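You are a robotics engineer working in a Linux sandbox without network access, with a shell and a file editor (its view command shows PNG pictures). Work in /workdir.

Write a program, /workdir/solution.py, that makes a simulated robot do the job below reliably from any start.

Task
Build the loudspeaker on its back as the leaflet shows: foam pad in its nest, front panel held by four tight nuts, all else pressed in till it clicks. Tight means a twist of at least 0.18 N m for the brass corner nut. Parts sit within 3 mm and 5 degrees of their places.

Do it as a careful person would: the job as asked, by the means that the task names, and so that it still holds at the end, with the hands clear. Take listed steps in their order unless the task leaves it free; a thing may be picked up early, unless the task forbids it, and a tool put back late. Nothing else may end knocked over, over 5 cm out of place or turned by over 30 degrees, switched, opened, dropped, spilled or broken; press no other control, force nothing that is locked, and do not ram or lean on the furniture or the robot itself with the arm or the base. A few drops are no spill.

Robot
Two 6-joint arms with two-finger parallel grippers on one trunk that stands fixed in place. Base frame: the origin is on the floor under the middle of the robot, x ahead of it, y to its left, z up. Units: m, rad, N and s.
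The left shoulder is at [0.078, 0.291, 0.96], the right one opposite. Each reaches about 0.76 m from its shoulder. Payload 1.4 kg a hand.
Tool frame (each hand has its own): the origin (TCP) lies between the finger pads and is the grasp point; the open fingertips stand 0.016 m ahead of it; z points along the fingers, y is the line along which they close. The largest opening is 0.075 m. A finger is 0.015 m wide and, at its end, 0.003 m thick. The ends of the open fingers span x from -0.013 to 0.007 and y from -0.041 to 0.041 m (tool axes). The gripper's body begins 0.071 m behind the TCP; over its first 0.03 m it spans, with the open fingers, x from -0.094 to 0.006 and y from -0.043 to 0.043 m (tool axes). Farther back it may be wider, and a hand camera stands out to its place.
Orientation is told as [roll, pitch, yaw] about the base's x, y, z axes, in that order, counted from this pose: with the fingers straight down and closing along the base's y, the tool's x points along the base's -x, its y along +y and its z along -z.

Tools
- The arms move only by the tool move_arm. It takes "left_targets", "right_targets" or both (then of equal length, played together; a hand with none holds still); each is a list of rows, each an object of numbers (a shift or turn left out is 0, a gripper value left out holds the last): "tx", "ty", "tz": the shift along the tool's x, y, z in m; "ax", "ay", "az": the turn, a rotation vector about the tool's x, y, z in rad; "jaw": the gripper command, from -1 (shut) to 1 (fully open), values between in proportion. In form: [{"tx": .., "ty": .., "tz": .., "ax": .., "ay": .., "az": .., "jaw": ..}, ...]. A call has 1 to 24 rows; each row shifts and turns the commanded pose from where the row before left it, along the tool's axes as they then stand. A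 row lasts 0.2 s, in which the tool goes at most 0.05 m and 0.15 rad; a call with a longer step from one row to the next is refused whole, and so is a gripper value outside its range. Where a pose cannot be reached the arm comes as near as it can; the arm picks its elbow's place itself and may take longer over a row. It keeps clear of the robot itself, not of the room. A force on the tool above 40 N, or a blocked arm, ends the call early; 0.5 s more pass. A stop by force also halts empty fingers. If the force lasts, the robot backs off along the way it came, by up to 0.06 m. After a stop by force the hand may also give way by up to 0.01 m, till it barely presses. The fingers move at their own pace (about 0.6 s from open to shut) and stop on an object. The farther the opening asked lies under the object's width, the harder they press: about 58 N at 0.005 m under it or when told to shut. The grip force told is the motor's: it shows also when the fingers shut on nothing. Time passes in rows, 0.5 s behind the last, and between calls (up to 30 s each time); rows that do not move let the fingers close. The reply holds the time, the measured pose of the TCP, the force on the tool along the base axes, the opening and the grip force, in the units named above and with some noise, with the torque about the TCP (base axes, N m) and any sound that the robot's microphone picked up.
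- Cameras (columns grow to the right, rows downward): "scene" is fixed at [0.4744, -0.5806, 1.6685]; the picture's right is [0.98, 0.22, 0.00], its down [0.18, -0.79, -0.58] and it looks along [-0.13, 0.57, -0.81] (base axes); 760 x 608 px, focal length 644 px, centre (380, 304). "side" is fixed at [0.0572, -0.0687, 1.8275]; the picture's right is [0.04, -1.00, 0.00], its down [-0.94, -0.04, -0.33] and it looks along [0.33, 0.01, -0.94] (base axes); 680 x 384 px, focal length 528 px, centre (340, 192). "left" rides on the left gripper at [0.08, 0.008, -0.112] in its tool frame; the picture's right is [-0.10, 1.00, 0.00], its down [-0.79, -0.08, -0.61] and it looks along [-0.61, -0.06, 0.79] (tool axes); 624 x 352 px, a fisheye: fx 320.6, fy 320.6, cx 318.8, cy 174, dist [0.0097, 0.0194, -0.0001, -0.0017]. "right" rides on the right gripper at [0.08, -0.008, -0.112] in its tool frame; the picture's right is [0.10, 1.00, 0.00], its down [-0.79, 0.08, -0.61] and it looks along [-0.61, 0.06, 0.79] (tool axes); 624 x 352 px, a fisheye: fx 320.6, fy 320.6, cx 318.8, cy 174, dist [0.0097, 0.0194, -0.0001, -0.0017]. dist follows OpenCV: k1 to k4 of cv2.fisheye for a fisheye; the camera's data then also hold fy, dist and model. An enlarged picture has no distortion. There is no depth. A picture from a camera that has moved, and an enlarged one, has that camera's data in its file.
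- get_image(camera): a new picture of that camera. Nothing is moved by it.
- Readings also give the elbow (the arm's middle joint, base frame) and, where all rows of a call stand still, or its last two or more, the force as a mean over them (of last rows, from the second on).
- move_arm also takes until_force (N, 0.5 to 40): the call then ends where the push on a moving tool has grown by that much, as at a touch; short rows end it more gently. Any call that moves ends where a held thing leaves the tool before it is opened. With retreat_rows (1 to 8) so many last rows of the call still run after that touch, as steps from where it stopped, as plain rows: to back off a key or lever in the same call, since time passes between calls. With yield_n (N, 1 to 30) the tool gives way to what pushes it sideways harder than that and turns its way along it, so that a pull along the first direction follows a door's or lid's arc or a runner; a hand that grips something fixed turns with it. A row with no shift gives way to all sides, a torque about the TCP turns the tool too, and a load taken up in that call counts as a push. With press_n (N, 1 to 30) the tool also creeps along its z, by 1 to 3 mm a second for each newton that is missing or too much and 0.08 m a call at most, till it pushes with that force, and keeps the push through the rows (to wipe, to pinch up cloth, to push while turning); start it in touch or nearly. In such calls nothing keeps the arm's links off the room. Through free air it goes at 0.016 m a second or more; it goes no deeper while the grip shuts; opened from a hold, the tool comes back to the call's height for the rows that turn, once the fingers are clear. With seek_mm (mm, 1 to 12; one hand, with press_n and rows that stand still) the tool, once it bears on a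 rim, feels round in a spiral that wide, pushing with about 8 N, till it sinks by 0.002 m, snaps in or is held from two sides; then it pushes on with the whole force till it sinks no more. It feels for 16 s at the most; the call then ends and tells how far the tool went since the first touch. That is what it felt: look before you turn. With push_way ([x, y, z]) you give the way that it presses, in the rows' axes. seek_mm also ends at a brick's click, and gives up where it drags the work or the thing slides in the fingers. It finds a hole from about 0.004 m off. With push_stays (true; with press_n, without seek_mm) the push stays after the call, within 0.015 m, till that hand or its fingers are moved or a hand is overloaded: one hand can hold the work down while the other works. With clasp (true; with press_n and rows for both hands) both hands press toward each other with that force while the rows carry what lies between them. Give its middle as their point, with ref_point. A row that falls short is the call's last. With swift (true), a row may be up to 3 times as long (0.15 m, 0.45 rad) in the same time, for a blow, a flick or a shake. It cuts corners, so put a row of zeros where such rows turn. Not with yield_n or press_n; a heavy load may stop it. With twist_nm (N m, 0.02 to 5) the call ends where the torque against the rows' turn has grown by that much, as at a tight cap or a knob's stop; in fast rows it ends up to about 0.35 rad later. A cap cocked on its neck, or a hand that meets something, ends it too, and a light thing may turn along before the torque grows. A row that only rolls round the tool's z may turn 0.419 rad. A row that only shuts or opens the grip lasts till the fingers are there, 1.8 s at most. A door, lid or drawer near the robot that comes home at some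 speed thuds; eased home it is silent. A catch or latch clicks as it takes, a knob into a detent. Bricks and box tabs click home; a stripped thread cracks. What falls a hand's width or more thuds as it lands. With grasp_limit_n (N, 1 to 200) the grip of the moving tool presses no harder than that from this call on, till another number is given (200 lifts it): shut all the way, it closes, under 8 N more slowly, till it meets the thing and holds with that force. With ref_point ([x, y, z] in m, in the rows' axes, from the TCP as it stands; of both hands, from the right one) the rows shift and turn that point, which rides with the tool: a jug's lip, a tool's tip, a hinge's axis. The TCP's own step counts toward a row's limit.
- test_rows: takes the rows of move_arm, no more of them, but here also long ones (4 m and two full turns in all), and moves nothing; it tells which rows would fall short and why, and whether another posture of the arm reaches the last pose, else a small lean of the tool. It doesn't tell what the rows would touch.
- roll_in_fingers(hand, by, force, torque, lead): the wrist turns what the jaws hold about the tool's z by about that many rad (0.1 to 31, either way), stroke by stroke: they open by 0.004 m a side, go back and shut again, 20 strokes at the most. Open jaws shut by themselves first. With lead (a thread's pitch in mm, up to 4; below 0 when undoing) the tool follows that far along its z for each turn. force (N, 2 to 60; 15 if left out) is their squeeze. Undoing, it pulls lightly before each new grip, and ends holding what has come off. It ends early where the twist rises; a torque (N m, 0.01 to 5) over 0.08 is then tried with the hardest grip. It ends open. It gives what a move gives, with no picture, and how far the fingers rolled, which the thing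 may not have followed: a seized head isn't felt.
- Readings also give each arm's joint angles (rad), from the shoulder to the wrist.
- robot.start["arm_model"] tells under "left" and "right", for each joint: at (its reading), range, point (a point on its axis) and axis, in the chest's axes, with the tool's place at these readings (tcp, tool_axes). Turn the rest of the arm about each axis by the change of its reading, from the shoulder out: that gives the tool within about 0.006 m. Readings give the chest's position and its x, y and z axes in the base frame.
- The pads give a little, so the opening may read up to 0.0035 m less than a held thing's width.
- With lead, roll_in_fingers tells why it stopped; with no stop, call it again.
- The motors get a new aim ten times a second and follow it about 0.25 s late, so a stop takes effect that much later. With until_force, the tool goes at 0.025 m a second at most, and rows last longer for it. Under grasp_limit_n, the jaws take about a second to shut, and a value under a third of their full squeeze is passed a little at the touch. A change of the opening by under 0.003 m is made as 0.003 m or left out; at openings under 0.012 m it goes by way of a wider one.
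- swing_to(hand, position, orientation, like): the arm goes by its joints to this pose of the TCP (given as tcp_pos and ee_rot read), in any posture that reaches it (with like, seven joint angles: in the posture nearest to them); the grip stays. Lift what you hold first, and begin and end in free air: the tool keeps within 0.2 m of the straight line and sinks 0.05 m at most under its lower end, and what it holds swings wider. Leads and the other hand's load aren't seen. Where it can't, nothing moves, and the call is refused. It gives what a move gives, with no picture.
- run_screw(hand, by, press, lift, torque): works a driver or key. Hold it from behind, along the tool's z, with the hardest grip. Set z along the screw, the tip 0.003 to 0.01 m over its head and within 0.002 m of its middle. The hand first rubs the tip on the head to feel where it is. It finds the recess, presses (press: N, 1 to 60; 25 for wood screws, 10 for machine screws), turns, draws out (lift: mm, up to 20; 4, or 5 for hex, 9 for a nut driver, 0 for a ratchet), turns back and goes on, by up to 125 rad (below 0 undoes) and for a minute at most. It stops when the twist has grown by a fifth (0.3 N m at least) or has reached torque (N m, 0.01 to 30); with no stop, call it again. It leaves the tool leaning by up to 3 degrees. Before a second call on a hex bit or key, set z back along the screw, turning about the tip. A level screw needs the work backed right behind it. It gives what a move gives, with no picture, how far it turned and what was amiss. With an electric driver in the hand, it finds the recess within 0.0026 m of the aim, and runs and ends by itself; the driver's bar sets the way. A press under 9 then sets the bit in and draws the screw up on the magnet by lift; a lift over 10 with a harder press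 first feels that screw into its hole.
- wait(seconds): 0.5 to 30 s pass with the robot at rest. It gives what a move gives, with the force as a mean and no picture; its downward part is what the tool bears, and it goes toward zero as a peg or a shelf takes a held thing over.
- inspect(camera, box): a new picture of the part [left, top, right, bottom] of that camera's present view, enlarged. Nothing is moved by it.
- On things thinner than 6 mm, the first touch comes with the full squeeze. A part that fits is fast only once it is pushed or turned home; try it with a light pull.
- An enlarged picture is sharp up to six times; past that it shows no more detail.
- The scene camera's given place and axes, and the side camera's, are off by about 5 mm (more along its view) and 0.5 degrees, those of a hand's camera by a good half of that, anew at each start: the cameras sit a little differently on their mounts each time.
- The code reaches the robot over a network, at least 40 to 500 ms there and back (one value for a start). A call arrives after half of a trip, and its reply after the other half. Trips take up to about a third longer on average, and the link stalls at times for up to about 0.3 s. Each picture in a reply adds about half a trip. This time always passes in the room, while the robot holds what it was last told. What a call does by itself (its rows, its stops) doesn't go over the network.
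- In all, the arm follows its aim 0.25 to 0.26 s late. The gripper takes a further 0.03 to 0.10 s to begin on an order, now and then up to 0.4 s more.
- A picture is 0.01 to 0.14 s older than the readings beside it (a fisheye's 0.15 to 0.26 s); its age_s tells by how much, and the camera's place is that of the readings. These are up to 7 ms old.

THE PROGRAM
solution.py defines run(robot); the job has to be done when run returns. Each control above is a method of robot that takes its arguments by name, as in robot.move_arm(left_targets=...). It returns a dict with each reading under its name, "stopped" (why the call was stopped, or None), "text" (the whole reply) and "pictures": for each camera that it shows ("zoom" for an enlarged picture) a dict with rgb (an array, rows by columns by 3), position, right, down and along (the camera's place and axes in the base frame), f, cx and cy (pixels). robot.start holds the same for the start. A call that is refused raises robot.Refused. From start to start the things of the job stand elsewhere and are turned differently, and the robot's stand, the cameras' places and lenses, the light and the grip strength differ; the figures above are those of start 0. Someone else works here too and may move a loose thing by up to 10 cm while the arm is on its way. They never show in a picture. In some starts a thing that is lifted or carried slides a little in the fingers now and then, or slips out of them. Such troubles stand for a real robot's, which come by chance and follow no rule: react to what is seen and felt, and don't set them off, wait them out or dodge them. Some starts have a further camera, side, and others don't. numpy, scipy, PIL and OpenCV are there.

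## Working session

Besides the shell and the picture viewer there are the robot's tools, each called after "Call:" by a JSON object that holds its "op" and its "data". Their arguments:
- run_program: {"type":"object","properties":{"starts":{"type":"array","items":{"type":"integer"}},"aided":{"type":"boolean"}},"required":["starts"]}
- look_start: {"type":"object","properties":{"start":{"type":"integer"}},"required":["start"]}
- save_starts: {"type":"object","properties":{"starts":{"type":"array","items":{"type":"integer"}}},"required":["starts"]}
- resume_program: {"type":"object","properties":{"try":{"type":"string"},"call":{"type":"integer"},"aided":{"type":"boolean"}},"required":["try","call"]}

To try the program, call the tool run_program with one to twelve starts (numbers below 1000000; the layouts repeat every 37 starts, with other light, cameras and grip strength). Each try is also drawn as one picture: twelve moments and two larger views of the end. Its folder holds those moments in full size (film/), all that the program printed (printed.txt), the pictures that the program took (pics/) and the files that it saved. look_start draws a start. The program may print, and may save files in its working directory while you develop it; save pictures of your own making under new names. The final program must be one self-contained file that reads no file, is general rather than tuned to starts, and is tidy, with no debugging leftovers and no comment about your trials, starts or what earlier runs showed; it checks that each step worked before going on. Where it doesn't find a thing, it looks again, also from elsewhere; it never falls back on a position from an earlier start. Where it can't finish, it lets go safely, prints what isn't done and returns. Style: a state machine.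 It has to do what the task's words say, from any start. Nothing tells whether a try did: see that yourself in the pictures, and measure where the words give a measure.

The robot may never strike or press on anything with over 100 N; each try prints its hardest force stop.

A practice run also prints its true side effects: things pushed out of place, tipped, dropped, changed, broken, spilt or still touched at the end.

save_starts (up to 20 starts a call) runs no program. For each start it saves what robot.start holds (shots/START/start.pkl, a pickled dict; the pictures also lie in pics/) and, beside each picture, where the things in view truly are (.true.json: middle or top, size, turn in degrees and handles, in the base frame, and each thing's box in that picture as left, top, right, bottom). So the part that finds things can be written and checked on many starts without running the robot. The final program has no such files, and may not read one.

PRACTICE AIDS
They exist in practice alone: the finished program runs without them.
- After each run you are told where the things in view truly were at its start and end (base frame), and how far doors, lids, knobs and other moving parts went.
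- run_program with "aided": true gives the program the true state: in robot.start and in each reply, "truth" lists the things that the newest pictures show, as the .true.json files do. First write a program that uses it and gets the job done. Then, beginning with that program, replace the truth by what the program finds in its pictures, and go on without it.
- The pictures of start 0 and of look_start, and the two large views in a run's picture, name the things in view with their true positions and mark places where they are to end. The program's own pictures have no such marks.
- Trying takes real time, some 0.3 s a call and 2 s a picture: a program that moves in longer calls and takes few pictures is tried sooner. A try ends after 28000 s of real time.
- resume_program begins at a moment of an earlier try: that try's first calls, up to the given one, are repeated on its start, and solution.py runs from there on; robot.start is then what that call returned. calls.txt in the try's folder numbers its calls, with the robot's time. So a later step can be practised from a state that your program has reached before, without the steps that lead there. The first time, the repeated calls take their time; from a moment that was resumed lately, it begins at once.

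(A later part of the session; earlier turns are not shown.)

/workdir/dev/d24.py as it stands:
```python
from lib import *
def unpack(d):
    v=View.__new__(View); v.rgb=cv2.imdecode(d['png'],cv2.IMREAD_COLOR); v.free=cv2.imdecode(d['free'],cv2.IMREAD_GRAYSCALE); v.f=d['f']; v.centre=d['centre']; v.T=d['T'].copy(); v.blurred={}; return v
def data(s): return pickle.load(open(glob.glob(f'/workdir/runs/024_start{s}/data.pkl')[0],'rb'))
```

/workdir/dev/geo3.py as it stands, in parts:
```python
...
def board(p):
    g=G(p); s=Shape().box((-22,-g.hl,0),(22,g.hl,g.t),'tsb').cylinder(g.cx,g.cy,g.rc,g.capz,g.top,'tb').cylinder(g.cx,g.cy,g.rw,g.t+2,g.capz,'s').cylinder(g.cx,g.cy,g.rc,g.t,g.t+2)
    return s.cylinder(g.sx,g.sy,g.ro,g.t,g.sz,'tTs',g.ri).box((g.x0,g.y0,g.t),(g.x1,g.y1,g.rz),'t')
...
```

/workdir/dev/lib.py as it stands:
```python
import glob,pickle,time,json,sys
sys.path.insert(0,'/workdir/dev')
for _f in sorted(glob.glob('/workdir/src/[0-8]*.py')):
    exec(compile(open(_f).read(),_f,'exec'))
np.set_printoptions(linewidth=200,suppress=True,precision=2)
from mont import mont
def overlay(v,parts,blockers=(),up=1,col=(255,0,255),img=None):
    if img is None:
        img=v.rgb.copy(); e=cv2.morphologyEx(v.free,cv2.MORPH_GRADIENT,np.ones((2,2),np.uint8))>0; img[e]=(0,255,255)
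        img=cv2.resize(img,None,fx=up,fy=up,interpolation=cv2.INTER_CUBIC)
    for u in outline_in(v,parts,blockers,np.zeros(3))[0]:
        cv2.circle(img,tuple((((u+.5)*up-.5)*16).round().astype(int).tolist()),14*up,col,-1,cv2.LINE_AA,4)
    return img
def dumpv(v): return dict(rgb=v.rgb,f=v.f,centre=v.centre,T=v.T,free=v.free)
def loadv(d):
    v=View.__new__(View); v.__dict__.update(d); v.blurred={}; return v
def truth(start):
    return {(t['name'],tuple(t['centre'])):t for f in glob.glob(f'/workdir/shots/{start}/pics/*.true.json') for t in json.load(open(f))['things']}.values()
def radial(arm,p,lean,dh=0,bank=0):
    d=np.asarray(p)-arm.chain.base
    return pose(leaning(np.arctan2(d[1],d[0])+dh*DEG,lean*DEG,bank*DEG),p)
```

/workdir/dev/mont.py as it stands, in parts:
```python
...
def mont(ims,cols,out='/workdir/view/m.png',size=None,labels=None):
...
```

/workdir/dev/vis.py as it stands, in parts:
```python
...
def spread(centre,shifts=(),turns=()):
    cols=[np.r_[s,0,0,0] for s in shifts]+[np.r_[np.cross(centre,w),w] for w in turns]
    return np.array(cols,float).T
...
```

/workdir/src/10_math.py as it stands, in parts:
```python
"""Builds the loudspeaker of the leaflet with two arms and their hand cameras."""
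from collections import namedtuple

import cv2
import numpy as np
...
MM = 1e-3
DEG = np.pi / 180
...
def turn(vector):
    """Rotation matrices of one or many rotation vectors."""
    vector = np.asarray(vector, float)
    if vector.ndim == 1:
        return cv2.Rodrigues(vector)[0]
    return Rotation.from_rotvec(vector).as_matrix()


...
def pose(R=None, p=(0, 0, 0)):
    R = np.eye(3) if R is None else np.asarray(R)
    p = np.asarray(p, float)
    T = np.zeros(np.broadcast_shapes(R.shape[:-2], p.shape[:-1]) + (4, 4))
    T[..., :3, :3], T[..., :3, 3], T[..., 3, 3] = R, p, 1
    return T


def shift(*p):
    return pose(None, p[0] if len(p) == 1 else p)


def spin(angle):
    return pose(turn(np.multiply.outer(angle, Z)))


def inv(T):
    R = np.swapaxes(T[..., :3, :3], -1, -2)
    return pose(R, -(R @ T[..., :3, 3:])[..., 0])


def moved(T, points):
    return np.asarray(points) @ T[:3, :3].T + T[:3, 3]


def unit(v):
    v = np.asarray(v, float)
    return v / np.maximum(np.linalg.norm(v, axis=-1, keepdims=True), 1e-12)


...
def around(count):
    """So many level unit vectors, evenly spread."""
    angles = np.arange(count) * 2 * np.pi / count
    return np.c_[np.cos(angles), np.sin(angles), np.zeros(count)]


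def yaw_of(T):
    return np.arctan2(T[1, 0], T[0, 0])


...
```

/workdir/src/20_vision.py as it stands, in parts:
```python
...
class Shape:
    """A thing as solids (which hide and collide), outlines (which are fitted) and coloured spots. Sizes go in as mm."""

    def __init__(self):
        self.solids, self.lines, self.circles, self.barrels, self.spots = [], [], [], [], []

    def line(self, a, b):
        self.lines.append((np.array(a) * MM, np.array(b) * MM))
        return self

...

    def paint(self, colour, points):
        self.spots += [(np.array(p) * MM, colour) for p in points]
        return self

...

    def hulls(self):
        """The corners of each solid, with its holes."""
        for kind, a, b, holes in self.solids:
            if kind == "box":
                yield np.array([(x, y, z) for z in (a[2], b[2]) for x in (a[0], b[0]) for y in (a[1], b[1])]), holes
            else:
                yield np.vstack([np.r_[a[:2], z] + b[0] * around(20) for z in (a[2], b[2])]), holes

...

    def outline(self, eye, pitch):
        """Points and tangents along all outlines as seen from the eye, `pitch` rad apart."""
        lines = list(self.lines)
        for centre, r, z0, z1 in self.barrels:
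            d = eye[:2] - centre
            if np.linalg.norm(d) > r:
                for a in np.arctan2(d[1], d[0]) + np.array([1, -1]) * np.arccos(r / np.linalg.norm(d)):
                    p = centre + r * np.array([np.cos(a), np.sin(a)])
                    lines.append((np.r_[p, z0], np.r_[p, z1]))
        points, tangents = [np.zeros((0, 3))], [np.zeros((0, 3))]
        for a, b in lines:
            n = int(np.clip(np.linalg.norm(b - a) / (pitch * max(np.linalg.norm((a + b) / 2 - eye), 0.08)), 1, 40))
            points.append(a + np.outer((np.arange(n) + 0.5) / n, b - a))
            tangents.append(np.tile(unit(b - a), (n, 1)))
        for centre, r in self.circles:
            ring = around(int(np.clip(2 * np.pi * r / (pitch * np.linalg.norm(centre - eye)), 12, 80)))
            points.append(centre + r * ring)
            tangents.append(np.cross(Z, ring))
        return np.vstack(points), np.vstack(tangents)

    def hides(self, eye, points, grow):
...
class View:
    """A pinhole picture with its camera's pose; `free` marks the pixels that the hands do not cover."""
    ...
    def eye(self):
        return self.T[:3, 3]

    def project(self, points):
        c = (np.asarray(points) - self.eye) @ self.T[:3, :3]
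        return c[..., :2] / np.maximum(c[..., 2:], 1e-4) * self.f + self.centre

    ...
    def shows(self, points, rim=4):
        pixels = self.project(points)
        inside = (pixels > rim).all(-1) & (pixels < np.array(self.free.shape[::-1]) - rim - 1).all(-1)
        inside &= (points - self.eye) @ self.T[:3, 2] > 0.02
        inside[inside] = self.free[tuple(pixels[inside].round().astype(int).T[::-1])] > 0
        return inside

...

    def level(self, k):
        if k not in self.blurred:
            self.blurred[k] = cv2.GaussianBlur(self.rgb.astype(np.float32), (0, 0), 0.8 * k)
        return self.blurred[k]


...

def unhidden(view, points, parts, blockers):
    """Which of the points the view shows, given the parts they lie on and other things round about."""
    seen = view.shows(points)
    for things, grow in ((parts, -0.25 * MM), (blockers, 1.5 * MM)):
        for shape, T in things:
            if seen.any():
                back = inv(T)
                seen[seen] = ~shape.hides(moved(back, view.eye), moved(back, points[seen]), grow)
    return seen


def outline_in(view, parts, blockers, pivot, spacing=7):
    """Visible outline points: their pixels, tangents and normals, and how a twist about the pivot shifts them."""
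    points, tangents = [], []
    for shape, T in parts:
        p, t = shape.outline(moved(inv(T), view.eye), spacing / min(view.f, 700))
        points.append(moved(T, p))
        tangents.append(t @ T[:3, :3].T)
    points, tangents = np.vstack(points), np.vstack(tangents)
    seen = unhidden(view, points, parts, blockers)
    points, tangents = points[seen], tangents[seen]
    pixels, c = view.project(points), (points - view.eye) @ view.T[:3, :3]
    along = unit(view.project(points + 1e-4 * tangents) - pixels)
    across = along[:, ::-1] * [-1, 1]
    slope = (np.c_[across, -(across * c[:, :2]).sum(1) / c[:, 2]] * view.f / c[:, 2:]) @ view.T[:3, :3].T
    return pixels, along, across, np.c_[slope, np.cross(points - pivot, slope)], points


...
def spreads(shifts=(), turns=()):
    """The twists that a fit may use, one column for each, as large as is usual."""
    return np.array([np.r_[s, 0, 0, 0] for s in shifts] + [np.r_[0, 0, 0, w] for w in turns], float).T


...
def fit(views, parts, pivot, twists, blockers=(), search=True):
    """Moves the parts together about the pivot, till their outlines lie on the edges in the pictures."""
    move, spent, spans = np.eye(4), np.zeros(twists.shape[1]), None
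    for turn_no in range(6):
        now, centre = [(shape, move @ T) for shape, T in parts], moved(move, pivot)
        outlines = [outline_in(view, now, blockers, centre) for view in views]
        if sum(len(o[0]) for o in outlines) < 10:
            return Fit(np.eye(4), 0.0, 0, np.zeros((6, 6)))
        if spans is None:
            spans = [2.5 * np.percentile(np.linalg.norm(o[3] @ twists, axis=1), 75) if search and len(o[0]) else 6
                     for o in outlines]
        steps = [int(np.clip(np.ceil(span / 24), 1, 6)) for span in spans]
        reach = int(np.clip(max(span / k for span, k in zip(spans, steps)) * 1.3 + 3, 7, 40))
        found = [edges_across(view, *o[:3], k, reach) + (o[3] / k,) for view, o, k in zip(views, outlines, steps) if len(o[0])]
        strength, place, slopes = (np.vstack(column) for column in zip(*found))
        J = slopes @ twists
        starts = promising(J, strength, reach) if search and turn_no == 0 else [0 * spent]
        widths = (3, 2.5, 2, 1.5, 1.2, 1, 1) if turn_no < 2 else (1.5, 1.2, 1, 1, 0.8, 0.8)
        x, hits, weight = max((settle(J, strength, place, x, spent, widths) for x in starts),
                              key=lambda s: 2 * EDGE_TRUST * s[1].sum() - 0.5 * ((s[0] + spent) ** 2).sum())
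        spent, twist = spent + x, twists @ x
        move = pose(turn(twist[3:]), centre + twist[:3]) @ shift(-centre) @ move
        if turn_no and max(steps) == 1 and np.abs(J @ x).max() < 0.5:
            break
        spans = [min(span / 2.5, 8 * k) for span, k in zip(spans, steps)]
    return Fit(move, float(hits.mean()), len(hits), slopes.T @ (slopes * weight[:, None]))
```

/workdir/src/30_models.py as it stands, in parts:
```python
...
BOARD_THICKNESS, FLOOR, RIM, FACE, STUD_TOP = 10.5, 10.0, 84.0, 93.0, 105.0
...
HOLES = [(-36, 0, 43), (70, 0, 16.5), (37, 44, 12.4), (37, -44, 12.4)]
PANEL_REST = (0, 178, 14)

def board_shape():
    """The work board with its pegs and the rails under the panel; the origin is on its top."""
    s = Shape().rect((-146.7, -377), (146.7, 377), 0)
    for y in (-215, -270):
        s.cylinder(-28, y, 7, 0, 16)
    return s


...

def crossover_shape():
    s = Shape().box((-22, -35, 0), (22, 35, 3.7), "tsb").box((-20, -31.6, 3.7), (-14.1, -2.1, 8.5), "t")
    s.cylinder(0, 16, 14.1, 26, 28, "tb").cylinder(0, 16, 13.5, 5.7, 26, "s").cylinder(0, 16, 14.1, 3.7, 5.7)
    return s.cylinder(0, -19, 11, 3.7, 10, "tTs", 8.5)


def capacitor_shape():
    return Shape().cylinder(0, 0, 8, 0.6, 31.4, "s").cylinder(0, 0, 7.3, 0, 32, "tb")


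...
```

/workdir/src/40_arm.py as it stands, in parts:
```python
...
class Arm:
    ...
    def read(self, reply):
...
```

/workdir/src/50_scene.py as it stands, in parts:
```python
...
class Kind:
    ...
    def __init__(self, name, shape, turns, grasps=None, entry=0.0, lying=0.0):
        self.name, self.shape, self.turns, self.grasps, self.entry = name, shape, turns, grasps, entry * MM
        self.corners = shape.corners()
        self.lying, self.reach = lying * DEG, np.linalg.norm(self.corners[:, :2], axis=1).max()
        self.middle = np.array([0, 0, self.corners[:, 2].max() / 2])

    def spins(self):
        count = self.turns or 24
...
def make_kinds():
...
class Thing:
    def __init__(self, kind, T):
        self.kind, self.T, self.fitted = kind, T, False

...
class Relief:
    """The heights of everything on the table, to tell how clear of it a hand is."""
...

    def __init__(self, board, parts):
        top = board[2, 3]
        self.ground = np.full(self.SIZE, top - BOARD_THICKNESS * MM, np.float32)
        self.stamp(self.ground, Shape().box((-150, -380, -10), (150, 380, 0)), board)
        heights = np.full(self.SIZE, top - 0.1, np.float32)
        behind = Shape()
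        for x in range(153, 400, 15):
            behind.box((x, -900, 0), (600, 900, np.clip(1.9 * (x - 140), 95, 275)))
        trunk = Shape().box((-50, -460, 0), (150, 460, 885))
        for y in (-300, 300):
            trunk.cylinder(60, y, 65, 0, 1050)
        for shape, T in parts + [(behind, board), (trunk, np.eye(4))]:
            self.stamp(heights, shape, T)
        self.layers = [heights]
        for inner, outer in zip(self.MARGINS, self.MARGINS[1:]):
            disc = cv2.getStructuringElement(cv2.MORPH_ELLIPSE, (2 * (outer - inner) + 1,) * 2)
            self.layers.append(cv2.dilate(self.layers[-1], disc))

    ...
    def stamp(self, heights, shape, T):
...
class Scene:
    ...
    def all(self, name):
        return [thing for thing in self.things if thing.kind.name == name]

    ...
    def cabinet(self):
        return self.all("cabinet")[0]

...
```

View /workdir/view/a.jpg

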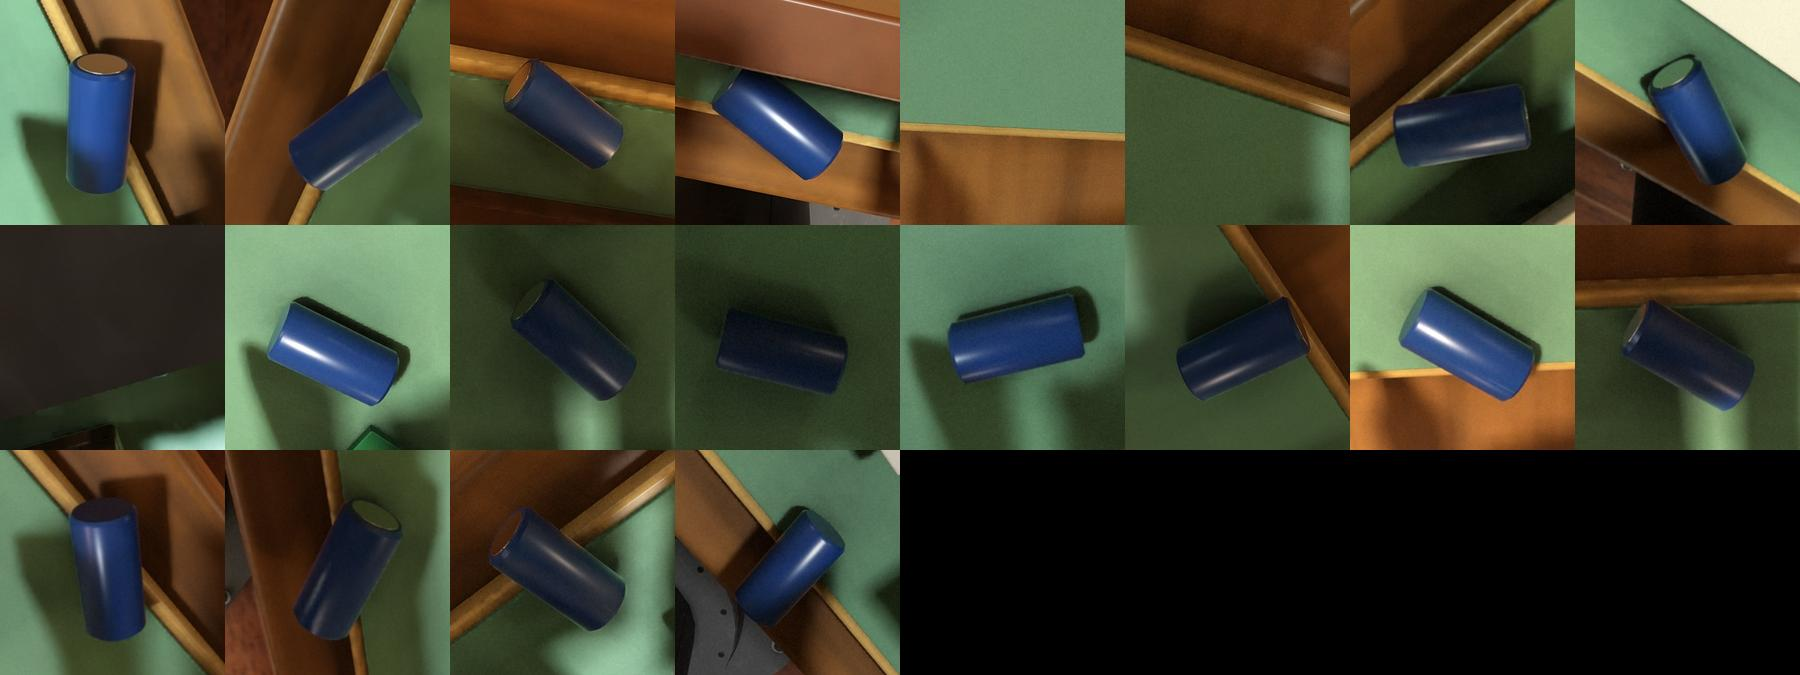

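```bash
cd /workdir && python3 - <<'EOF'
s=open('src/20_vision.py').read()
# drop unused paint
a=s.index("    def paint(self"); b=s.index("    def hulls(self)")
s=s[:a]+s[b:]
s=s.replace('''    """A thing as solids (which hide and collide), outlines (which are fitted) and coloured spots. Sizes go in as mm."""''','''    """A thing as solids (which hide and collide) and outlines (which are fitted). Sizes go in as mm."""''')
s=s.replace("self.solids, self.lines, self.circles, self.barrels, self.spots = [], [], [], [], []","self.solids, self.lines, self.circles, self.barrels = [], [], [], []")
s=s.replace('''    def level(self, k):''','''    def cut(self, middle, radius, pitch=0.0):
        """The part of the view round a point, with pixels no finer than `pitch` m there."""
        size = np.array(self.free.shape[::-1])
        pixels = self.project(middle + radius * np.vstack([around(8), Z / 2, -Z / 2]))
        low = np.clip(pixels.min(0) - 8, 0, size - 16).astype(int)
        high = np.clip(pixels.max(0) + 8, low + 16, size).astype(int)
        part, window = copy(self), np.s_[low[1]:high[1], low[0]:high[0]]
        part.rgb, part.free, part.centre, part.blurred = self.rgb[window], self.free[window], self.centre - low, {}
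        scale = np.linalg.norm(middle - self.eye) / max(self.f * pitch, 1e-9)
        if scale < 1:
            part.rgb = cv2.resize(part.rgb, None, fx=scale, fy=scale, interpolation=cv2.INTER_AREA)
            part.free = cv2.resize(part.free, None, fx=scale, fy=scale, interpolation=cv2.INTER_NEAREST)
            part.f, part.centre = self.f * scale, (part.centre + 0.5) * scale - 0.5
        return part

    def level(self, k):''')
open('src/20_vision.py','w').write(s)
s=open('src/10_math.py').read()
s=s.replace("from collections import namedtuple\n","from collections import namedtuple\nfrom copy import copy\n")
open('src/10_math.py','w').write(s)
EOF
cat > src/55_find.py <<'EOF'


# ---------------------------------------------------------------- finding things in pictures

BINS, UNSEEN = 8, 0.25
# Colours as log(red / green) and log(blue / green), with their spread.
GREY, BLUE, BRASS, YELLOW, PALE_YELLOW, DARK_GREEN = ((0, -0.03, 0.12), (-0.4, 0.55, 0.3), (0.17, -0.85, 0.28),
                                                      (0.12, -0.9, 0.17), (0.07, -0.59, 0.12), (-0.85, -0.6, 0.3))
# What a part shows, however it is turned: rings (radius and height in mm) and the colours to be seen there.
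LOOKS = {"crossover": [(19, 4, [DARK_GREEN, GREY]), (10, 4, [DARK_GREEN, GREY]), (26, 4, [DARK_GREEN])],
         "capacitor": [(3, 8, [BLUE])], "foam": [(17, 22, [PALE_YELLOW])], "panel": [(60, 23, [GREY])],
         "nut": [(7, 10, [BRASS, GREY])], "tube": [(7, 14, [GREY])], "tweeter": [(16, 20, [GREY])],
         "woofer": [(25, 42, [YELLOW]), (45, 44, [GREY])], "ring": [(46.5, 8, [GREY])],
         "cabinet": [(45, 10, [(0.25, -0.5, 0.25), GREY])]}


def hue(rgb):
    rgb = rgb.astype(np.float32) + 6
    return np.log(rgb[..., [0, 2]] / rgb[..., [1]])


def edge_field(view):
    """For each direction and pixel: how plainly an edge with that normal passes within a pixel."""
    image = view.level(1)
    gx, gy = (cv2.Sobel(image, cv2.CV_32F, *order) / 4 for order in ((1, 0), (0, 1)))
    xx, yy, xy = (gx * gx).sum(2), (gy * gy).sum(2), (gx * gy).sum(2)
    contrast = (xx + yy) / (cv2.blur(np.linalg.norm(image, axis=2), (5, 5)) + 60) ** 2
    strength, angle = contrast / (contrast + 0.1 ** 2), np.arctan2(2 * xy, xx - yy) / 2
    field = np.array([strength * np.cos(angle - k * np.pi / BINS) ** 12 for k in range(BINS)], np.float32)
    for layer in field:
        layer[:] = np.maximum(layer - cv2.blur(layer, (9, 9)) / 2, 0)
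        layer[:] = cv2.GaussianBlur(cv2.dilate(layer, np.ones((3, 3))), (0, 0), 1)
    field[:, view.free == 0] = field[:, [0, -1]] = field[:, :, [0, -1]] = UNSEEN
    return field


def agreement(view, field, parts, offsets, blockers=(), spacing=5):
    """How well the parts' outlines lie on edges, for each offset of the parts."""
    points, tangents = outlines(view, parts, spacing)
    seen = clear_of(view.eye, points, parts, blockers)
    if seen.sum() < 8:
        return np.full(len(offsets), UNSEEN)
    points, tangents = points[seen], tangents[seen]
    dx, dy = (view.project(points + 1e-4 * tangents) - view.project(points)).T
    bins = np.round(np.arctan2(dx, -dy) / np.pi * BINS).astype(int) % BINS
    a, b = (((points - view.eye) @ view.T[:3, :3]).T.astype(np.float32), (offsets @ view.T[:3, :3]).T.astype(np.float32))
    scale = np.float32(view.f) / np.maximum(a[2] + b[2][:, None], 0.01)
    u, v = (np.clip((a[k] + b[k][:, None]) * scale + np.float32(view.centre[k] + 0.5), 0, field.shape[2 - k] - 1).astype(int)
            for k in (0, 1))
    return field[bins, v, u].mean(1)


def grid(xs, ys, zs=(0,)):
    return np.stack(np.meshgrid(xs, ys, zs, indexing="ij"), -1).reshape(-1, 3)


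def find_board(views, kinds):
    """The pose of the board with the cabinet and the panel on it, and how well it fits the best view."""
    def parts(T):
        return [(board_shape(), T), (kinds["cabinet"].shape, T), (kinds["panel"].shape, T @ shift(np.array(PANEL_REST) * MM))]

    middle, best = np.array([0.43, 0, 0.77]), (0.0, None)
    offsets = grid(np.arange(-0.2, 0.2, 0.01), np.arange(-0.22, 0.22, 0.01), (-0.04, -0.02, 0, 0.02, 0.04))
    for view in views:
        small = view.cut(middle, 0.7, 0.005)
        field = edge_field(small)
        turned = [shift(middle) @ spin(yaw * DEG) for yaw in range(-24, 25, 3)]
        worth = np.array([agreement(small, field, parts(T), offsets, spacing=6) for T in turned])
        for _ in range(3):
            i, j = np.unravel_index(worth.argmax(), worth.shape)
            worth[:, np.linalg.norm(offsets - offsets[j], axis=1) < 0.045] = 0
            T = shift(offsets[j]) @ turned[i]
            found = fit([view], parts(T), T[:3, 3], spreads(np.diag([0.008, 0.008, 0.015]), np.diag([0.007, 0.007, 0.03])))
            T = found.move @ T
            if found.count > 100 and found.score > best[0]:
                best = found.score, shift(T[:3, 3]) @ spin(yaw_of(T))
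        view.blurred.clear()
    return best


def likely_spots(views, scene, kind, spots, count):
    """The spots whose colours, over all views, are most like the part's."""
    total, seen = np.zeros(len(spots)), np.full(len(spots), 0.5)
    for view in views:
        index = np.flatnonzero(unhidden(view, spots + 0.012 * Z, [], [scene.cabinet.part] * (kind.name != "cabinet")))
        colours, worth = hue(cv2.GaussianBlur(view.rgb, (0, 0), 1)), []
        for radius, height, hues in LOOKS[kind.name]:
            like = np.max([np.exp(-0.5 * ((colours - h[:2]) ** 2).sum(2) / h[2] ** 2) for h in hues], 0)
            pixels = view.project(spots[index, None] + (radius * around(8) + height * Z) * MM)
            u, v = np.moveaxis(np.clip(pixels + 0.5, 0, np.array(like.shape[::-1]) - 1).astype(int), -1, 0)
            worth.append(like[v, u].mean(1))
        total[index] += np.mean(worth, 0)
        seen[index] += 1
    worth, chosen = total / seen, []
    while len(chosen) < count and worth.max() > 0.1:
        chosen.append(spots[worth.argmax()])
        worth[np.linalg.norm(spots - chosen[-1], axis=1) < max(0.02, kind.reach / 2)] = 0
    return chosen


def rests(kind, tilted):
    """The ways in which a part may rest, turned about its middle."""
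    count = int(2 * np.pi * np.linalg.norm(kind.corners - kind.middle, axis=1).max() / 0.006)
    yaws = spin(np.arange(count) * 2 * np.pi / count)
    standing = yaws[:count // kind.turns + 1] if kind.turns else yaws[:1]
    if tilted:
        tilts = [pose(turn(axis * angle * DEG)) for axis in around(8) for angle in ((18,) if kind.turns else (18, 38))]
        poses = [tilt @ T for tilt in tilts for T in standing]
        lying = (kind.lying - 18 * DEG, kind.lying + 18 * DEG)
    else:
        poses, lying = list(standing) + [pose(turn(X * np.pi))] * (kind.name == "tube"), (kind.lying,)
    if kind.lying:
        poses += [T @ pose(turn(Y * angle)) for T in yaws for angle in lying]
    return [T @ shift(-kind.middle) for T in poses]


Sighting = namedtuple("Sighting", "T score")


def refine(views, kind, T, blockers, size, lift=0.0007, tilt=0.01):
    """Fits a part near a pose, within about these spreads."""
    middle = moved(T, kind.middle)
    twists = spreads(np.diag([size, size, lift]), np.diag([tilt, tilt, min(size / kind.reach, 0.15)]))
    found = fit([view.cut(middle, kind.size + 4 * size + 0.004) for view in views], [(kind.shape, T)], middle, twists, blockers)
    return Sighting(found.move @ T, found.score if found.count > 20 else 0.0)


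def locate(views, scene, kind, spot, radius, blockers, enough=0.6):
    """The best pose of a part that rests near a spot, however it is turned."""
    small = [view.cut(spot + 0.015 * Z, kind.size + radius + 0.006, 0.0008) for view in views]
    fields = [edge_field(view) for view in small]
    steps = np.arange(-radius, radius + 1e-4, 0.002)
    offsets, best = grid(steps, steps), Sighting(None, 0.0)
    for tilted in (False, True):
        poses = [scene.dropped(kind, shift(spot) @ T, tilted) for T in rests(kind, tilted)]
        worth = np.array([sum(agreement(view, field, [(kind.shape, T)], offsets, blockers)
                              for view, field in zip(small, fields)) for T in poses])
        for i in np.argsort(-worth.max(1))[:3]:
            T = scene.dropped(kind, shift(offsets[worth[i].argmax()]) @ poses[i], tilted)
            level = refine(views, kind, T, blockers, 0.002)
            loose = refine(views, kind, level.T, blockers, 0.002, 0.004, 0.15)
            best = max(best, level, loose._replace(score=loose.score - 0.04), key=lambda found: found.score)
        if best.score > enough:
            break
    return best


def best_views(views, spot, blockers, count):
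    """The views that show most of the surroundings of a spot, the sharpest first."""
    points = spot + 0.012 * Z + 0.022 * around(8)
    worth = [unhidden(view, points, [], blockers).mean() ** 3 * min(view.f / np.linalg.norm(view.eye - spot), 2000) for view in views]
    return [views[i] for i in np.argsort(worth)[::-1][:count] if worth[i] > 100]


def search(views, scene, kind, wanted, others, area=None):
    """Looks for so many parts of a kind all over the table, or within the area (middle, radius)."""
    spots = moved(scene.board, grid(np.arange(-0.26, 0.3, 0.005), np.arange(-0.56, 0.56, 0.005)))
    if area:
        spots = spots[np.linalg.norm((spots - area[0])[:, :2], axis=1) < area[1]]
    blockers = [thing.part for thing in others]
    spots[:, 2] = scene.ground(spots)
    spots = spots[Relief(scene.board, blockers, bare=True).height(spots) < spots[:, 2] + 0.003]
    found = []
    for spot in likely_spots(views, scene, kind, spots, 2 * wanted + 5):
        chosen = best_views(views, spot, blockers, 3)
        sighting = locate(chosen, scene, kind, spot, 0.012, blockers, 0.35) if chosen else Sighting(None, 0)
        found.append(sighting)
    kept = []
    for sighting in sorted(found, key=lambda s: -s.score):
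        if sighting.score > 0.3 and all(np.linalg.norm(moved(sighting.T, kind.middle) - moved(other.T, kind.middle)) > 0.018
                                        for other in kept):
            kept.append(sighting)
    return kept
EOF
python3 - <<'EOF'
s=open('/workdir/src/20_vision.py').read()
a=s.index("def unhidden("); b=s.index("    points, tangents = points[seen], tangents[seen]")
s=s[:a]+'''def clear_of(eye, points, parts, blockers):
    """Which of the points can be seen from the eye, given the parts they lie on and other things round about."""
    seen = np.ones(len(points), bool)
    for things, grow in ((parts, -0.25 * MM), (blockers, 1.5 * MM)):
        for shape, T in things:
            rays, centre = unit(points - eye), moved(T, shape.ball[0]) - eye
            index = np.flatnonzero(seen & (centre @ centre - (rays @ centre) ** 2 < shape.ball[1] ** 2))
            if len(index):
                back = inv(T)
                seen[index] = ~shape.hides(moved(back, eye), moved(back, points[index]), grow)
    return seen


def unhidden(view, points, parts, blockers):
    seen = view.shows(points)
    seen[seen] = clear_of(view.eye, points[seen], parts, blockers)
    return seen


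def outlines(view, parts, spacing):
    """Points and tangents along the parts' outlines, so many pixels apart."""
    found = [shape.outline(moved(inv(T), view.eye), spacing / min(view.f, 700)) for shape, T in parts]
    return (np.vstack([moved(T, points) for (points, _), (_, T) in zip(found, parts)]),
            np.vstack([tangents @ T[:3, :3].T for (_, tangents), (_, T) in zip(found, parts)]))


def outline_in(view, parts, blockers, pivot, spacing=7):
    """Visible outline points: their pixels, tangents and normals, and how a twist about the pivot shifts them."""
    points, tangents = outlines(view, parts, spacing)
    seen = unhidden(view, points, parts, blockers)
'''+s[b:]
s=s.replace('''    def outline(self, eye, pitch):''','''    @cached_property
    def ball(self):
        """The middle and radius of a ball that holds all solids."""
        corners = self.corners()
        middle = (corners.min(0) + corners.max(0)) / 2
        return middle, np.linalg.norm(corners - middle, axis=1).max() + 2 * MM

    def outline(self, eye, pitch):''')
s=s.replace("        outlines = [outline_in(view, now, blockers, centre) for view in views]","        seen = [outline_in(view, now, blockers, centre) for view in views]")
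s=s.replace("for o in outlines)","for o in seen)").replace("for o in outlines]","for o in seen]").replace("zip(views, outlines, steps)","zip(views, seen, steps)")
open('/workdir/src/20_vision.py','w').write(s)
s=open('/workdir/src/10_math.py').read()
s=s.replace("from copy import copy\n","from copy import copy\nfrom functools import cached_property\n")
open('/workdir/src/10_math.py','w').write(s)
s=open('/workdir/src/50_scene.py').read()
s=s.replace('''        self.middle = np.array([0, 0, self.corners[:, 2].max() / 2])
''','''        self.middle = np.array([0, 0, self.corners[:, 2].max() / 2])
        self.size = np.linalg.norm(self.corners - self.middle, axis=1).max()
''')
s=s.replace("def __init__(self, board, parts):","def __init__(self, board, parts, bare=False):")
s=s.replace('''        for shape, T in parts + [(behind, board), (trunk, np.eye(4))]:
            self.stamp(heights, shape, T)
        self.layers = [heights]
        for inner, outer in zip(self.MARGINS, self.MARGINS[1:]):''','''        for shape, T in parts + ([] if bare else [(behind, board), (trunk, np.eye(4))]):
            self.stamp(heights, shape, T)
        self.layers = [heights]
        for inner, outer in zip(self.MARGINS, () if bare else self.MARGINS[1:]):''')
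s+='''
    def ground(self, points):
        """The height of the board or the table under each point."""
        off = (np.abs(moved(inv(self.board), points)[..., :2]) > np.array(BOARD_HALF) * MM).any(-1)
        return self.board[2, 3] - off * BOARD_THICKNESS * MM

    def dropped(self, kind, T, tilted=False):
        """The part lowered till it rests on the ground under its middle, or if tilted under its lowest corner."""
        corners = moved(T, kind.corners)
        ground = self.ground(corners if tilted else moved(T, kind.middle))
        return shift(0, 0, (ground - corners[:, 2]).max()) @ T
'''
open('/workdir/src/50_scene.py','w').write(s)
s=open('/workdir/src/30_models.py').read()
s=s.replace("PANEL_REST = (0, 178, 14)","BOARD_HALF, PANEL_REST = (150, 380), (0, 178, 14)")
open('/workdir/src/30_models.py','w').write(s)
EOF
cat > dev/fb.py <<'EOF'
from d24 import *
K=make_kinds()
for s in range(20):
    st=pickle.load(open(f'/workdir/shots/{s}/start.pkl','rb')); c=[t for t in truth(s) if 'cabinet' in t['name']][0]['centre']
    out=[]
    V=[(n,View(st['pictures'][n])) for n in('scene','side') if n in st['pictures']]
    if s<12: V+=[('P'+d['tag'],unpack(d)) for d in data(s)['views'] if d['tag']=='scene']
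    for n,v in V:
        t=time.time(); sc,T=find_board([v],K); out.append('%s %.2f %s %.1f'%(n,sc,np.round((T[:3,3]-[c[0],c[1],.7705])*1000),np.degrees(yaw_of(T))) if T is not None else n+' none')
    print(s,*out,'%.1fs'%(time.time()-t),sep=' | ')
EOF
cd dev && export OMP_NUM_THREADS=1 OPENBLAS_NUM_THREADS=1 && time python3 fb.py
```

```text
0 | scene 0.81 [ 13.  -0. -12.] -0.6 | side 0.60 [-2.  1.  1.] -0.0 | Pscene 0.80 [ 13.  -0. -11.] -0.6 | 0.6s
1 | scene 0.53 [-0. -4.  9.] -0.5 | side 0.72 [-1. -8. 11.] 0.2 | Pscene 0.81 [-1. -3. 11.] -0.5 | 0.6s
2 | scene 0.79 [-6.  4.  7.] -0.6 | side 0.51 [ 0. -3.  9.] -0.0 | Pscene 0.79 [-4.  4.  7.] -0.3 | 0.6s
3 | scene 0.42 [-0. -1. -1.] -0.5 | side 0.52 [-6. -9.  3.] -0.1 | Pscene 0.80 [-1. -1. -1.] -0.5 | 0.6s
4 | scene 0.17 [  10. -164.   29.] -6.0 | side 0.32 [32. 27. -2.] -24.2 | Pscene 0.80 [3. 4. 3.] 0.3 | 0.6s
5 | scene 0.42 [  3. -12.  -2.] 0.5 | side 0.75 [ 6. -6.  5.] 0.0 | Pscene 0.80 [ 5. -8. -8.] 0.5 | 0.6s
6 | scene 0.83 [-10.   2.   0.] -0.3 | side 0.37 [-6. -8.  2.] 0.1 | Pscene 0.83 [-10.   2.   0.] -0.3 | 0.6s
7 | scene 0.82 [-8. -1. 12.] -0.5 | side 0.71 [-7.  0.  2.] 0.5 | Pscene 0.83 [-9. -1. 11.] -0.5 | 0.6s
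8 | scene 0.74 [11.  3.  2.] 0.1 | side 0.55 [-3. -6.  6.] 0.2 | Pscene 0.84 [11.  3. -1.] 0.1 | 0.7s
9 | scene 0.81 [ 4. -4.  0.] 0.2 | side 0.80 [-1. -5.  3.] 0.2 | Pscene 0.19 [-81.   0.   3.] -8.9 | 0.6s
10 | scene 0.75 [15.  1.  2.] 0.3 | side 0.22 [-18. 234.  32.] 3.1 | Pscene 0.77 [15.  1.  2.] 0.2 | 0.6s
11 | scene 0.84 [12.  1.  8.] -0.4 | side 0.68 [3. 1. 0.] -0.1 | Pscene 0.84 [12.  1.  8.] -0.3 | 0.6s
12 | scene 0.81 [2. 1. 2.] 0.1 | side 0.55 [-6. -8.  8.] 0.1 | 0.5s
13 | scene 0.80 [19. -7.  3.] -0.2 | side 0.23 [-77. 182.  30.] 6.1 | 0.6s
14 | scene 0.82 [ -2. -14.  -4.] 0.5 | side 0.35 [16. -7. -2.] -7.0 | 0.5s
15 | scene 0.85 [-8.  6.  1.] -0.5 | side 0.58 [ -7. -17.   6.] -0.0 | 0.4s
16 | scene 0.83 [ 7. -3.  2.] -0.4 | side 0.45 [-16. -21.  21.] -0.0 | 0.6s
17 | scene 0.80 [-5. -8. -0.] 0.3 | side 0.64 [-3.  3.  3.] 0.1 | 0.6s
18 | scene 0.80 [-8. -1.  6.] -0.2 | side 0.76 [ 3.  0. -1.] -0.0 | 0.6s
19 | scene 0.78 [-4.  3. -0.] 0.1 | side 0.45 [-4. 20. 17.] -0.3 | 0.6s
real	0m31.083s
user	0m27.412s
sys	0m3.635s
```

```bash
cd /workdir/dev && cat > fs.py <<'EOF'
from d24 import *
K=make_kinds()
COUNT=dict(woofer=1,ring=1,foam=1,crossover=1,tweeter=1,tube=2,capacitor=1,nut=4)
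mode=sys.argv[1]
for s in map(int,sys.argv[2:]):
    D=data(s); W=D['W']; S=Scene(K,W); S.things=[Thing(K['cabinet'],W),Thing(K['panel'],W@shift(0,.178,.014))]; V=[]
    for cam in('scene','side'):
        if cam=='side' and 'd' not in mode or cam=='scene' and 'c' not in mode: continue
        T=[unpack(d) for d in D['views'] if d['tag']==cam+'tile']
        if not T: continue
        f=fit(T,S.parts(),W[:3,3],spreads(np.eye(3)*.01,np.eye(3)*.01))
        if f.score>.5:
            for v in T: v.T=inv(f.move)@v.T; v.blurred={}
            V+=T
    if 'h' in mode: V+=[unpack(d) for d in D['views'] if d['tag']=='cal' and d['ok']]
    t0=time.time(); out=[]
    for n,c in COUNT.items():
        k=K[n]; F=search(V,S,k,c,S.things); tr=[moved(T,k.middle) for m,T in D['things'] if m==n]
        e=[min(np.linalg.norm(moved(f.T,k.middle)-p) for p in tr)*1000 for f in F]
        out.append(n[:4]+' '+','.join('%.2f%s'%(f.score,'' if x<6 else '(%.0f!)'%x) for f,x in list(zip(F,e))[:c])+'/'+('%.2f'%F[c].score if len(F)>c else '-'))
        S.things+=[Thing(k,f.T) for f in F[:c]]
    print(s,len(V),*out,'%.0fs'%(time.time()-t0),sep=' | ',flush=True)
EOF
export OMP_NUM_THREADS=1 OPENBLAS_NUM_THREADS=1; (python3 fs.py ch 0 1 2 3 4 5 > /tmp/a.txt 2>&1 & python3 fs.py ch 6 7 8 9 10 11 > /tmp/b.txt 2>&1; wait); cat /tmp/a.txt /tmp/b.txt
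```

```text
0 | 16 | woof 0.77/0.50 | ring 0.62/0.35 | foam 0.68/0.54 | cros 0.34(507!)/- | twee /- | tube 0.40(241!),0.34(316!)/0.32 | capa 0.61/- | nut 0.70,0.59(305!),0.45(401!),0.33(283!)/0.31 | 26s
1 | 15 | woof 0.67/0.64 | ring 0.62/0.48 | foam 0.74/0.59 | cros 0.32(602!)/0.31 | twee 0.68/- | tube 0.50,0.49/0.46 | capa 0.64/- | nut 0.34(443!)/- | 15s
2 | 15 | woof 0.78/0.57 | ring 0.30(332!)/- | foam 0.75/0.34 | cros 0.31(704!)/0.31 | twee 0.71/- | tube 0.44(266!),0.38(279!)/0.37 | capa 0.70/0.46 | nut 0.65,0.56(272!)/- | 24s
3 | 20 | woof 0.79/0.47 | ring /- | foam 0.75/0.45 | cros /- | twee 0.70/- | tube 0.67(390!),0.45(251!)/0.39 | capa 0.54/0.33 | nut 0.75,0.44(471!)/- | 25s
4 | 20 | woof 0.64/0.52 | ring 0.44(430!)/- | foam 0.73/0.47 | cros /- | twee /- | tube 0.31(308!)/- | capa 0.47/0.42 | nut 0.40(395!),0.38(431!)/- | 27s
5 | 20 | woof 0.67/0.53 | ring /- | foam 0.69/0.38 | cros /- | twee /- | tube 0.43(217!),0.34(317!)/0.34 | capa 0.62/0.33 | nut /- | 22s
6 | 15 | woof 0.74/0.52 | ring 0.77/- | foam 0.74/0.55 | cros 0.38(677!)/0.33 | twee 0.68/0.30 | tube 0.46(447!),0.32(278!)/0.32 | capa /- | nut 0.83,0.80(309!),0.74(290!),0.70/0.60 | 19s
7 | 15 | woof 0.57/0.47 | ring /- | foam 0.69/- | cros /- | twee /- | tube 0.46(231!),0.34(214!)/- | capa 0.47/- | nut 0.36(487!)/- | 26s
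8 | 18 | woof 0.67/0.54 | ring 0.80/- | foam 0.73/0.50 | cros /- | twee /- | tube 0.38(468!)/- | capa 0.69/0.38 | nut 0.45(291!),0.43(271!),0.37(399!)/- | 24s
9 | 13 | woof 0.70/0.52 | ring 0.82/- | foam 0.79/0.54 | cros /- | twee /- | tube 0.62(142!),0.41(165!)/0.38 | capa /- | nut 0.64/- | 9s
10 | 15 | woof 0.73/0.56 | ring 0.88/- | foam 0.72/0.55 | cros 0.32(713!)/- | twee /- | tube 0.38(361!),0.36(465!)/0.35 | capa 0.60/- | nut 0.71(295!),0.66,0.47(315!),0.33(396!)/0.33 | 25s
11 | 11 | woof 0.82/0.61 | ring 0.47(356!)/0.40 | foam 0.63/0.37 | cros /- | twee 0.65/- | tube 0.58,0.44(495!)/0.35 | capa 0.70/- | nut 0.70(293!),0.70,0.33(263!),0.31(392!)/- | 19s
```

```bash
cd /workdir/dev && python3 - <<'EOF'
s=open('/workdir/src/55_find.py').read()
a=s.index("def likely_spots"); b=s.index("def rests(")
s=s[:a]+'''def likely_spots(views, scene, kind, spots, count):
    """The spots where the views show the part's colours, with the board's or the table's round about."""
    total, seen = np.zeros(len(spots)), np.full(len(spots), 0.5)
    rings = LOOKS[kind.name] + [(kind.reach / MM + 16, 0, GROUND)]
    for view in views:
        index = np.flatnonzero(unhidden(view, spots + 0.012 * Z, [], [scene.cabinet.part] * (kind.name != "cabinet")))
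        colours, worth = hue(cv2.GaussianBlur(view.rgb, (0, 0), 1)), []
        for radius, height, hues in rings:
            like = np.max([np.exp(-0.5 * ((colours - np.float32(h[:2])) ** 2).sum(2) / h[2] ** 2) for h in hues], 0)
            pixels = view.project(spots[index, None] + (radius * around(8) + height * Z) * MM)
            u, v = np.moveaxis(np.clip(pixels + 0.5, 0, np.array(like.shape[::-1]) - 1).astype(int), -1, 0)
            worth.append(like[v, u].mean(1))
        total[index] += np.prod(worth[:-1], 0) ** (1 / len(worth[:-1])) * np.minimum(worth[-1] / 0.5, 1)
        seen[index] += 1
    worth, chosen = total / seen, []
    while len(chosen) < count and worth.max() > 0.1:
        chosen.append(spots[worth.argmax()])
        worth[np.linalg.norm(spots - chosen[-1], axis=1) < max(0.02, kind.reach / 2)] = 0
    return chosen


'''+s[b:]
a=s.index("GREY, BLUE"); b=s.index("# What a part shows")
s=s[:a]+'''GREY, BLUE, DARK_GREEN = (0.02, -0.03, 0.11), (-0.4, 0.55, 0.3), (-0.85, -0.6, 0.3)
BRASS, YELLOW, PALE_YELLOW = (0.17, -0.85, 0.28), (0.12, -0.9, 0.17), (0.07, -0.59, 0.12)
WOOD, GROUND = (0.25, -0.5, 0.25), [(-0.27, -0.28, 0.12), (0.42, -0.65, 0.2)]
'''+s[b:]
s=s.replace("[(0.25, -0.5, 0.25), GREY]","[WOOD, GREY]")
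open('/workdir/src/55_find.py','w').write(s)
EOF
export OMP_NUM_THREADS=1 OPENBLAS_NUM_THREADS=1; (python3 fs.py ch 0 1 2 3 4 5 > /tmp/a.txt 2>&1 & python3 fs.py ch 6 7 8 9 10 11 > /tmp/b.txt 2>&1; wait); cat /tmp/a.txt /tmp/b.txt
```

```text
0 | 16 | woof 0.78/- | ring 0.62/- | foam 0.70/0.54 | cros 0.63/- | twee 0.48/0.34 | tube 0.66,0.55/0.42 | capa 0.61/- | nut 0.84,0.79,0.70,0.55/0.39 | 19s
1 | 15 | woof 0.80/- | ring 0.62/0.40 | foam 0.75/0.44 | cros 0.76/- | twee 0.68/- | tube 0.58(458!),0.50/0.49 | capa 0.64/- | nut 0.61,0.56(445!),0.36(473!),0.30(416!)/- | 17s
2 | 15 | woof 0.78/- | ring 0.85/0.38 | foam 0.75/0.36 | cros 0.74/- | twee 0.71/- | tube 0.89(217!),0.70/0.68 | capa 0.69/0.46 | nut 0.81,0.77,0.65,0.58/0.41 | 18s
3 | 20 | woof 0.79/- | ring 0.70/0.30 | foam 0.76/0.45 | cros 0.73/0.31 | twee 0.70/- | tube 0.67(390!),0.60/0.57 | capa 0.55/0.50 | nut 0.75,0.65,0.34(405!)/- | 16s
4 | 20 | woof 0.81/- | ring 0.67/0.39 | foam 0.76/0.42 | cros 0.52(156!)/0.41 | twee 0.57/- | tube 0.38(310!),0.37(265!)/0.35 | capa 0.47/0.42 | nut 0.74,0.71,0.62,0.62/0.35 | 20s
5 | 20 | woof 0.74/0.40 | ring 0.73/- | foam 0.67/0.38 | cros 0.63/0.33 | twee 0.56/0.36 | tube 0.67,0.50(267!)/0.49 | capa 0.61/- | nut 0.79,0.72,0.35(421!),0.34(513!)/0.31 | 17s
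6 | 15 | woof 0.74/0.33 | ring 0.77/- | foam 0.73/0.55 | cros 0.62/- | twee 0.68/- | tube 0.57(392!),0.57/0.52 | capa /- | nut 0.79,0.70,0.68,0.33(478!)/0.30 | 18s
7 | 15 | woof 0.65(15!)/0.48 | ring 0.60/- | foam 0.69/- | cros 0.63/- | twee 0.48/- | tube 0.53,0.49(8!)/0.47 | capa 0.47/- | nut 0.65,0.59,0.57(344!),0.54(11!)/0.49 | 17s
8 | 18 | woof 0.85/0.40 | ring 0.80/- | foam 0.75/0.54 | cros 0.63/0.53 | twee 0.62/- | tube 0.64,0.57/0.56 | capa 0.69/0.38 | nut 0.77,0.77,0.70,0.65/0.54 | 16s
9 | 13 | woof 0.80/0.37 | ring 0.82/- | foam 0.79/0.54 | cros 0.66/- | twee 0.40(203!)/- | tube 0.59,0.49(421!)/0.44 | capa /- | nut 0.70,0.64,0.60,0.34(422!)/- | 14s
10 | 15 | woof 0.80/0.34 | ring 0.89/- | foam 0.72/0.55 | cros 0.59/- | twee 0.42/- | tube 0.54(347!),0.53/0.52 | capa 0.61/- | nut 0.80,0.68,0.65,0.62/0.53 | 15s
11 | 11 | woof 0.82/- | ring 0.76/- | foam 0.64/0.45 | cros 0.67/0.51 | twee 0.65/- | tube 0.58,0.48(412!)/0.47 | capa 0.69/- | nut 0.84,0.75,0.70,0.69/0.55 | 17s
```

```bash
cd /workdir/dev && cat > fs.py <<'EOF'
from d24 import *
K=make_kinds()
COUNT=dict(woofer=1,ring=1,foam=1,crossover=1,tweeter=1,tube=2,capacitor=1,nut=4)
mode=sys.argv[1]; ims=[];lab=[]
for s in map(int,sys.argv[2:]):
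    D=data(s); W=D['W']; S=Scene(K,W); S.things=[Thing(K['cabinet'],W),Thing(K['panel'],W@shift(0,.178,.014))]; V=[]
    for cam in('scene','side'):
        if cam=='side' and 'd' not in mode or cam=='scene' and 'c' not in mode: continue
        T=[unpack(d) for d in D['views'] if d['tag']==cam+'tile']
        if not T: continue
        f=fit(T,S.parts(),W[:3,3],spreads(np.eye(3)*.01,np.eye(3)*.01))
        if f.score>.5:
            for v in T: v.T=inv(f.move)@v.T; v.blurred={}
            V+=T
    if 'h' in mode: V+=[unpack(d) for d in D['views'] if d['tag']=='cal' and d['ok']]
    t0=time.time(); out=[]
    def pic(k,T,tag):
        p=moved(T,k.middle); bl=[t.part for t in S.things]
        for v in (best_views(V,p*[1,1,0]+[0,0,.77],bl,2)*2)[:2]:
            u=v.cut(p,k.size+.02); ims.append(cv2.resize(overlay(u,[(k.shape,T)],bl),(150,150))); lab.append('%d %s %s'%(s,k.name[:4],tag))
    for n,c in COUNT.items():
        k=K[n]; F=search(V,S,k,c,S.things); TT=[T for m,T in D['things'] if m==n]; tr=[moved(T,k.middle) for T in TT]
        e=[min(np.linalg.norm(moved(f.T,k.middle)-p) for p in tr)*1000 for f in F]
        out.append(n[:4]+' '+','.join('%.2f%s'%(f.score,'' if x<6 else '(%.0f!)'%x) for f,x in list(zip(F,e))[:c])+'/'+('%.2f'%F[c].score if len(F)>c else '-'))
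        for f,x in list(zip(F,e))[:c]:
            if x>15 and f.score>.45: pic(k,f.T,'false')
        for T,p in zip(TT,tr):
            if not any(np.linalg.norm(moved(f.T,k.middle)-p)<.015 for f in F): pic(k,T,'miss')
        S.things+=[Thing(k,f.T) for f in F[:c]]
    print(s,len(V),*out,'%.0fs'%(time.time()-t0),sep=' | ',flush=True)
if ims: mont(ims,12,out='/workdir/view/fs%s.png'%sys.argv[2],labels=lab)
EOF
cat > fs.sh <<'EOF'
export OMP_NUM_THREADS=1 OPENBLAS_NUM_THREADS=1; rm -f ../view/fs*.png; (python3 fs.py $1 0 1 2 3 4 5 > /tmp/a.txt 2>&1 & python3 fs.py $1 6 7 8 9 10 11 > /tmp/b.txt 2>&1; wait); cat /tmp/a.txt /tmp/b.txt
python3 -c "
import cv2,glob,numpy as np
cv2.imwrite('../view/a.jpg',np.vstack([cv2.imread(f) for f in sorted(glob.glob('../view/fs*.png'))]))"
EOF
bash fs.sh ch >/dev/null
```

```text
(no output)
```

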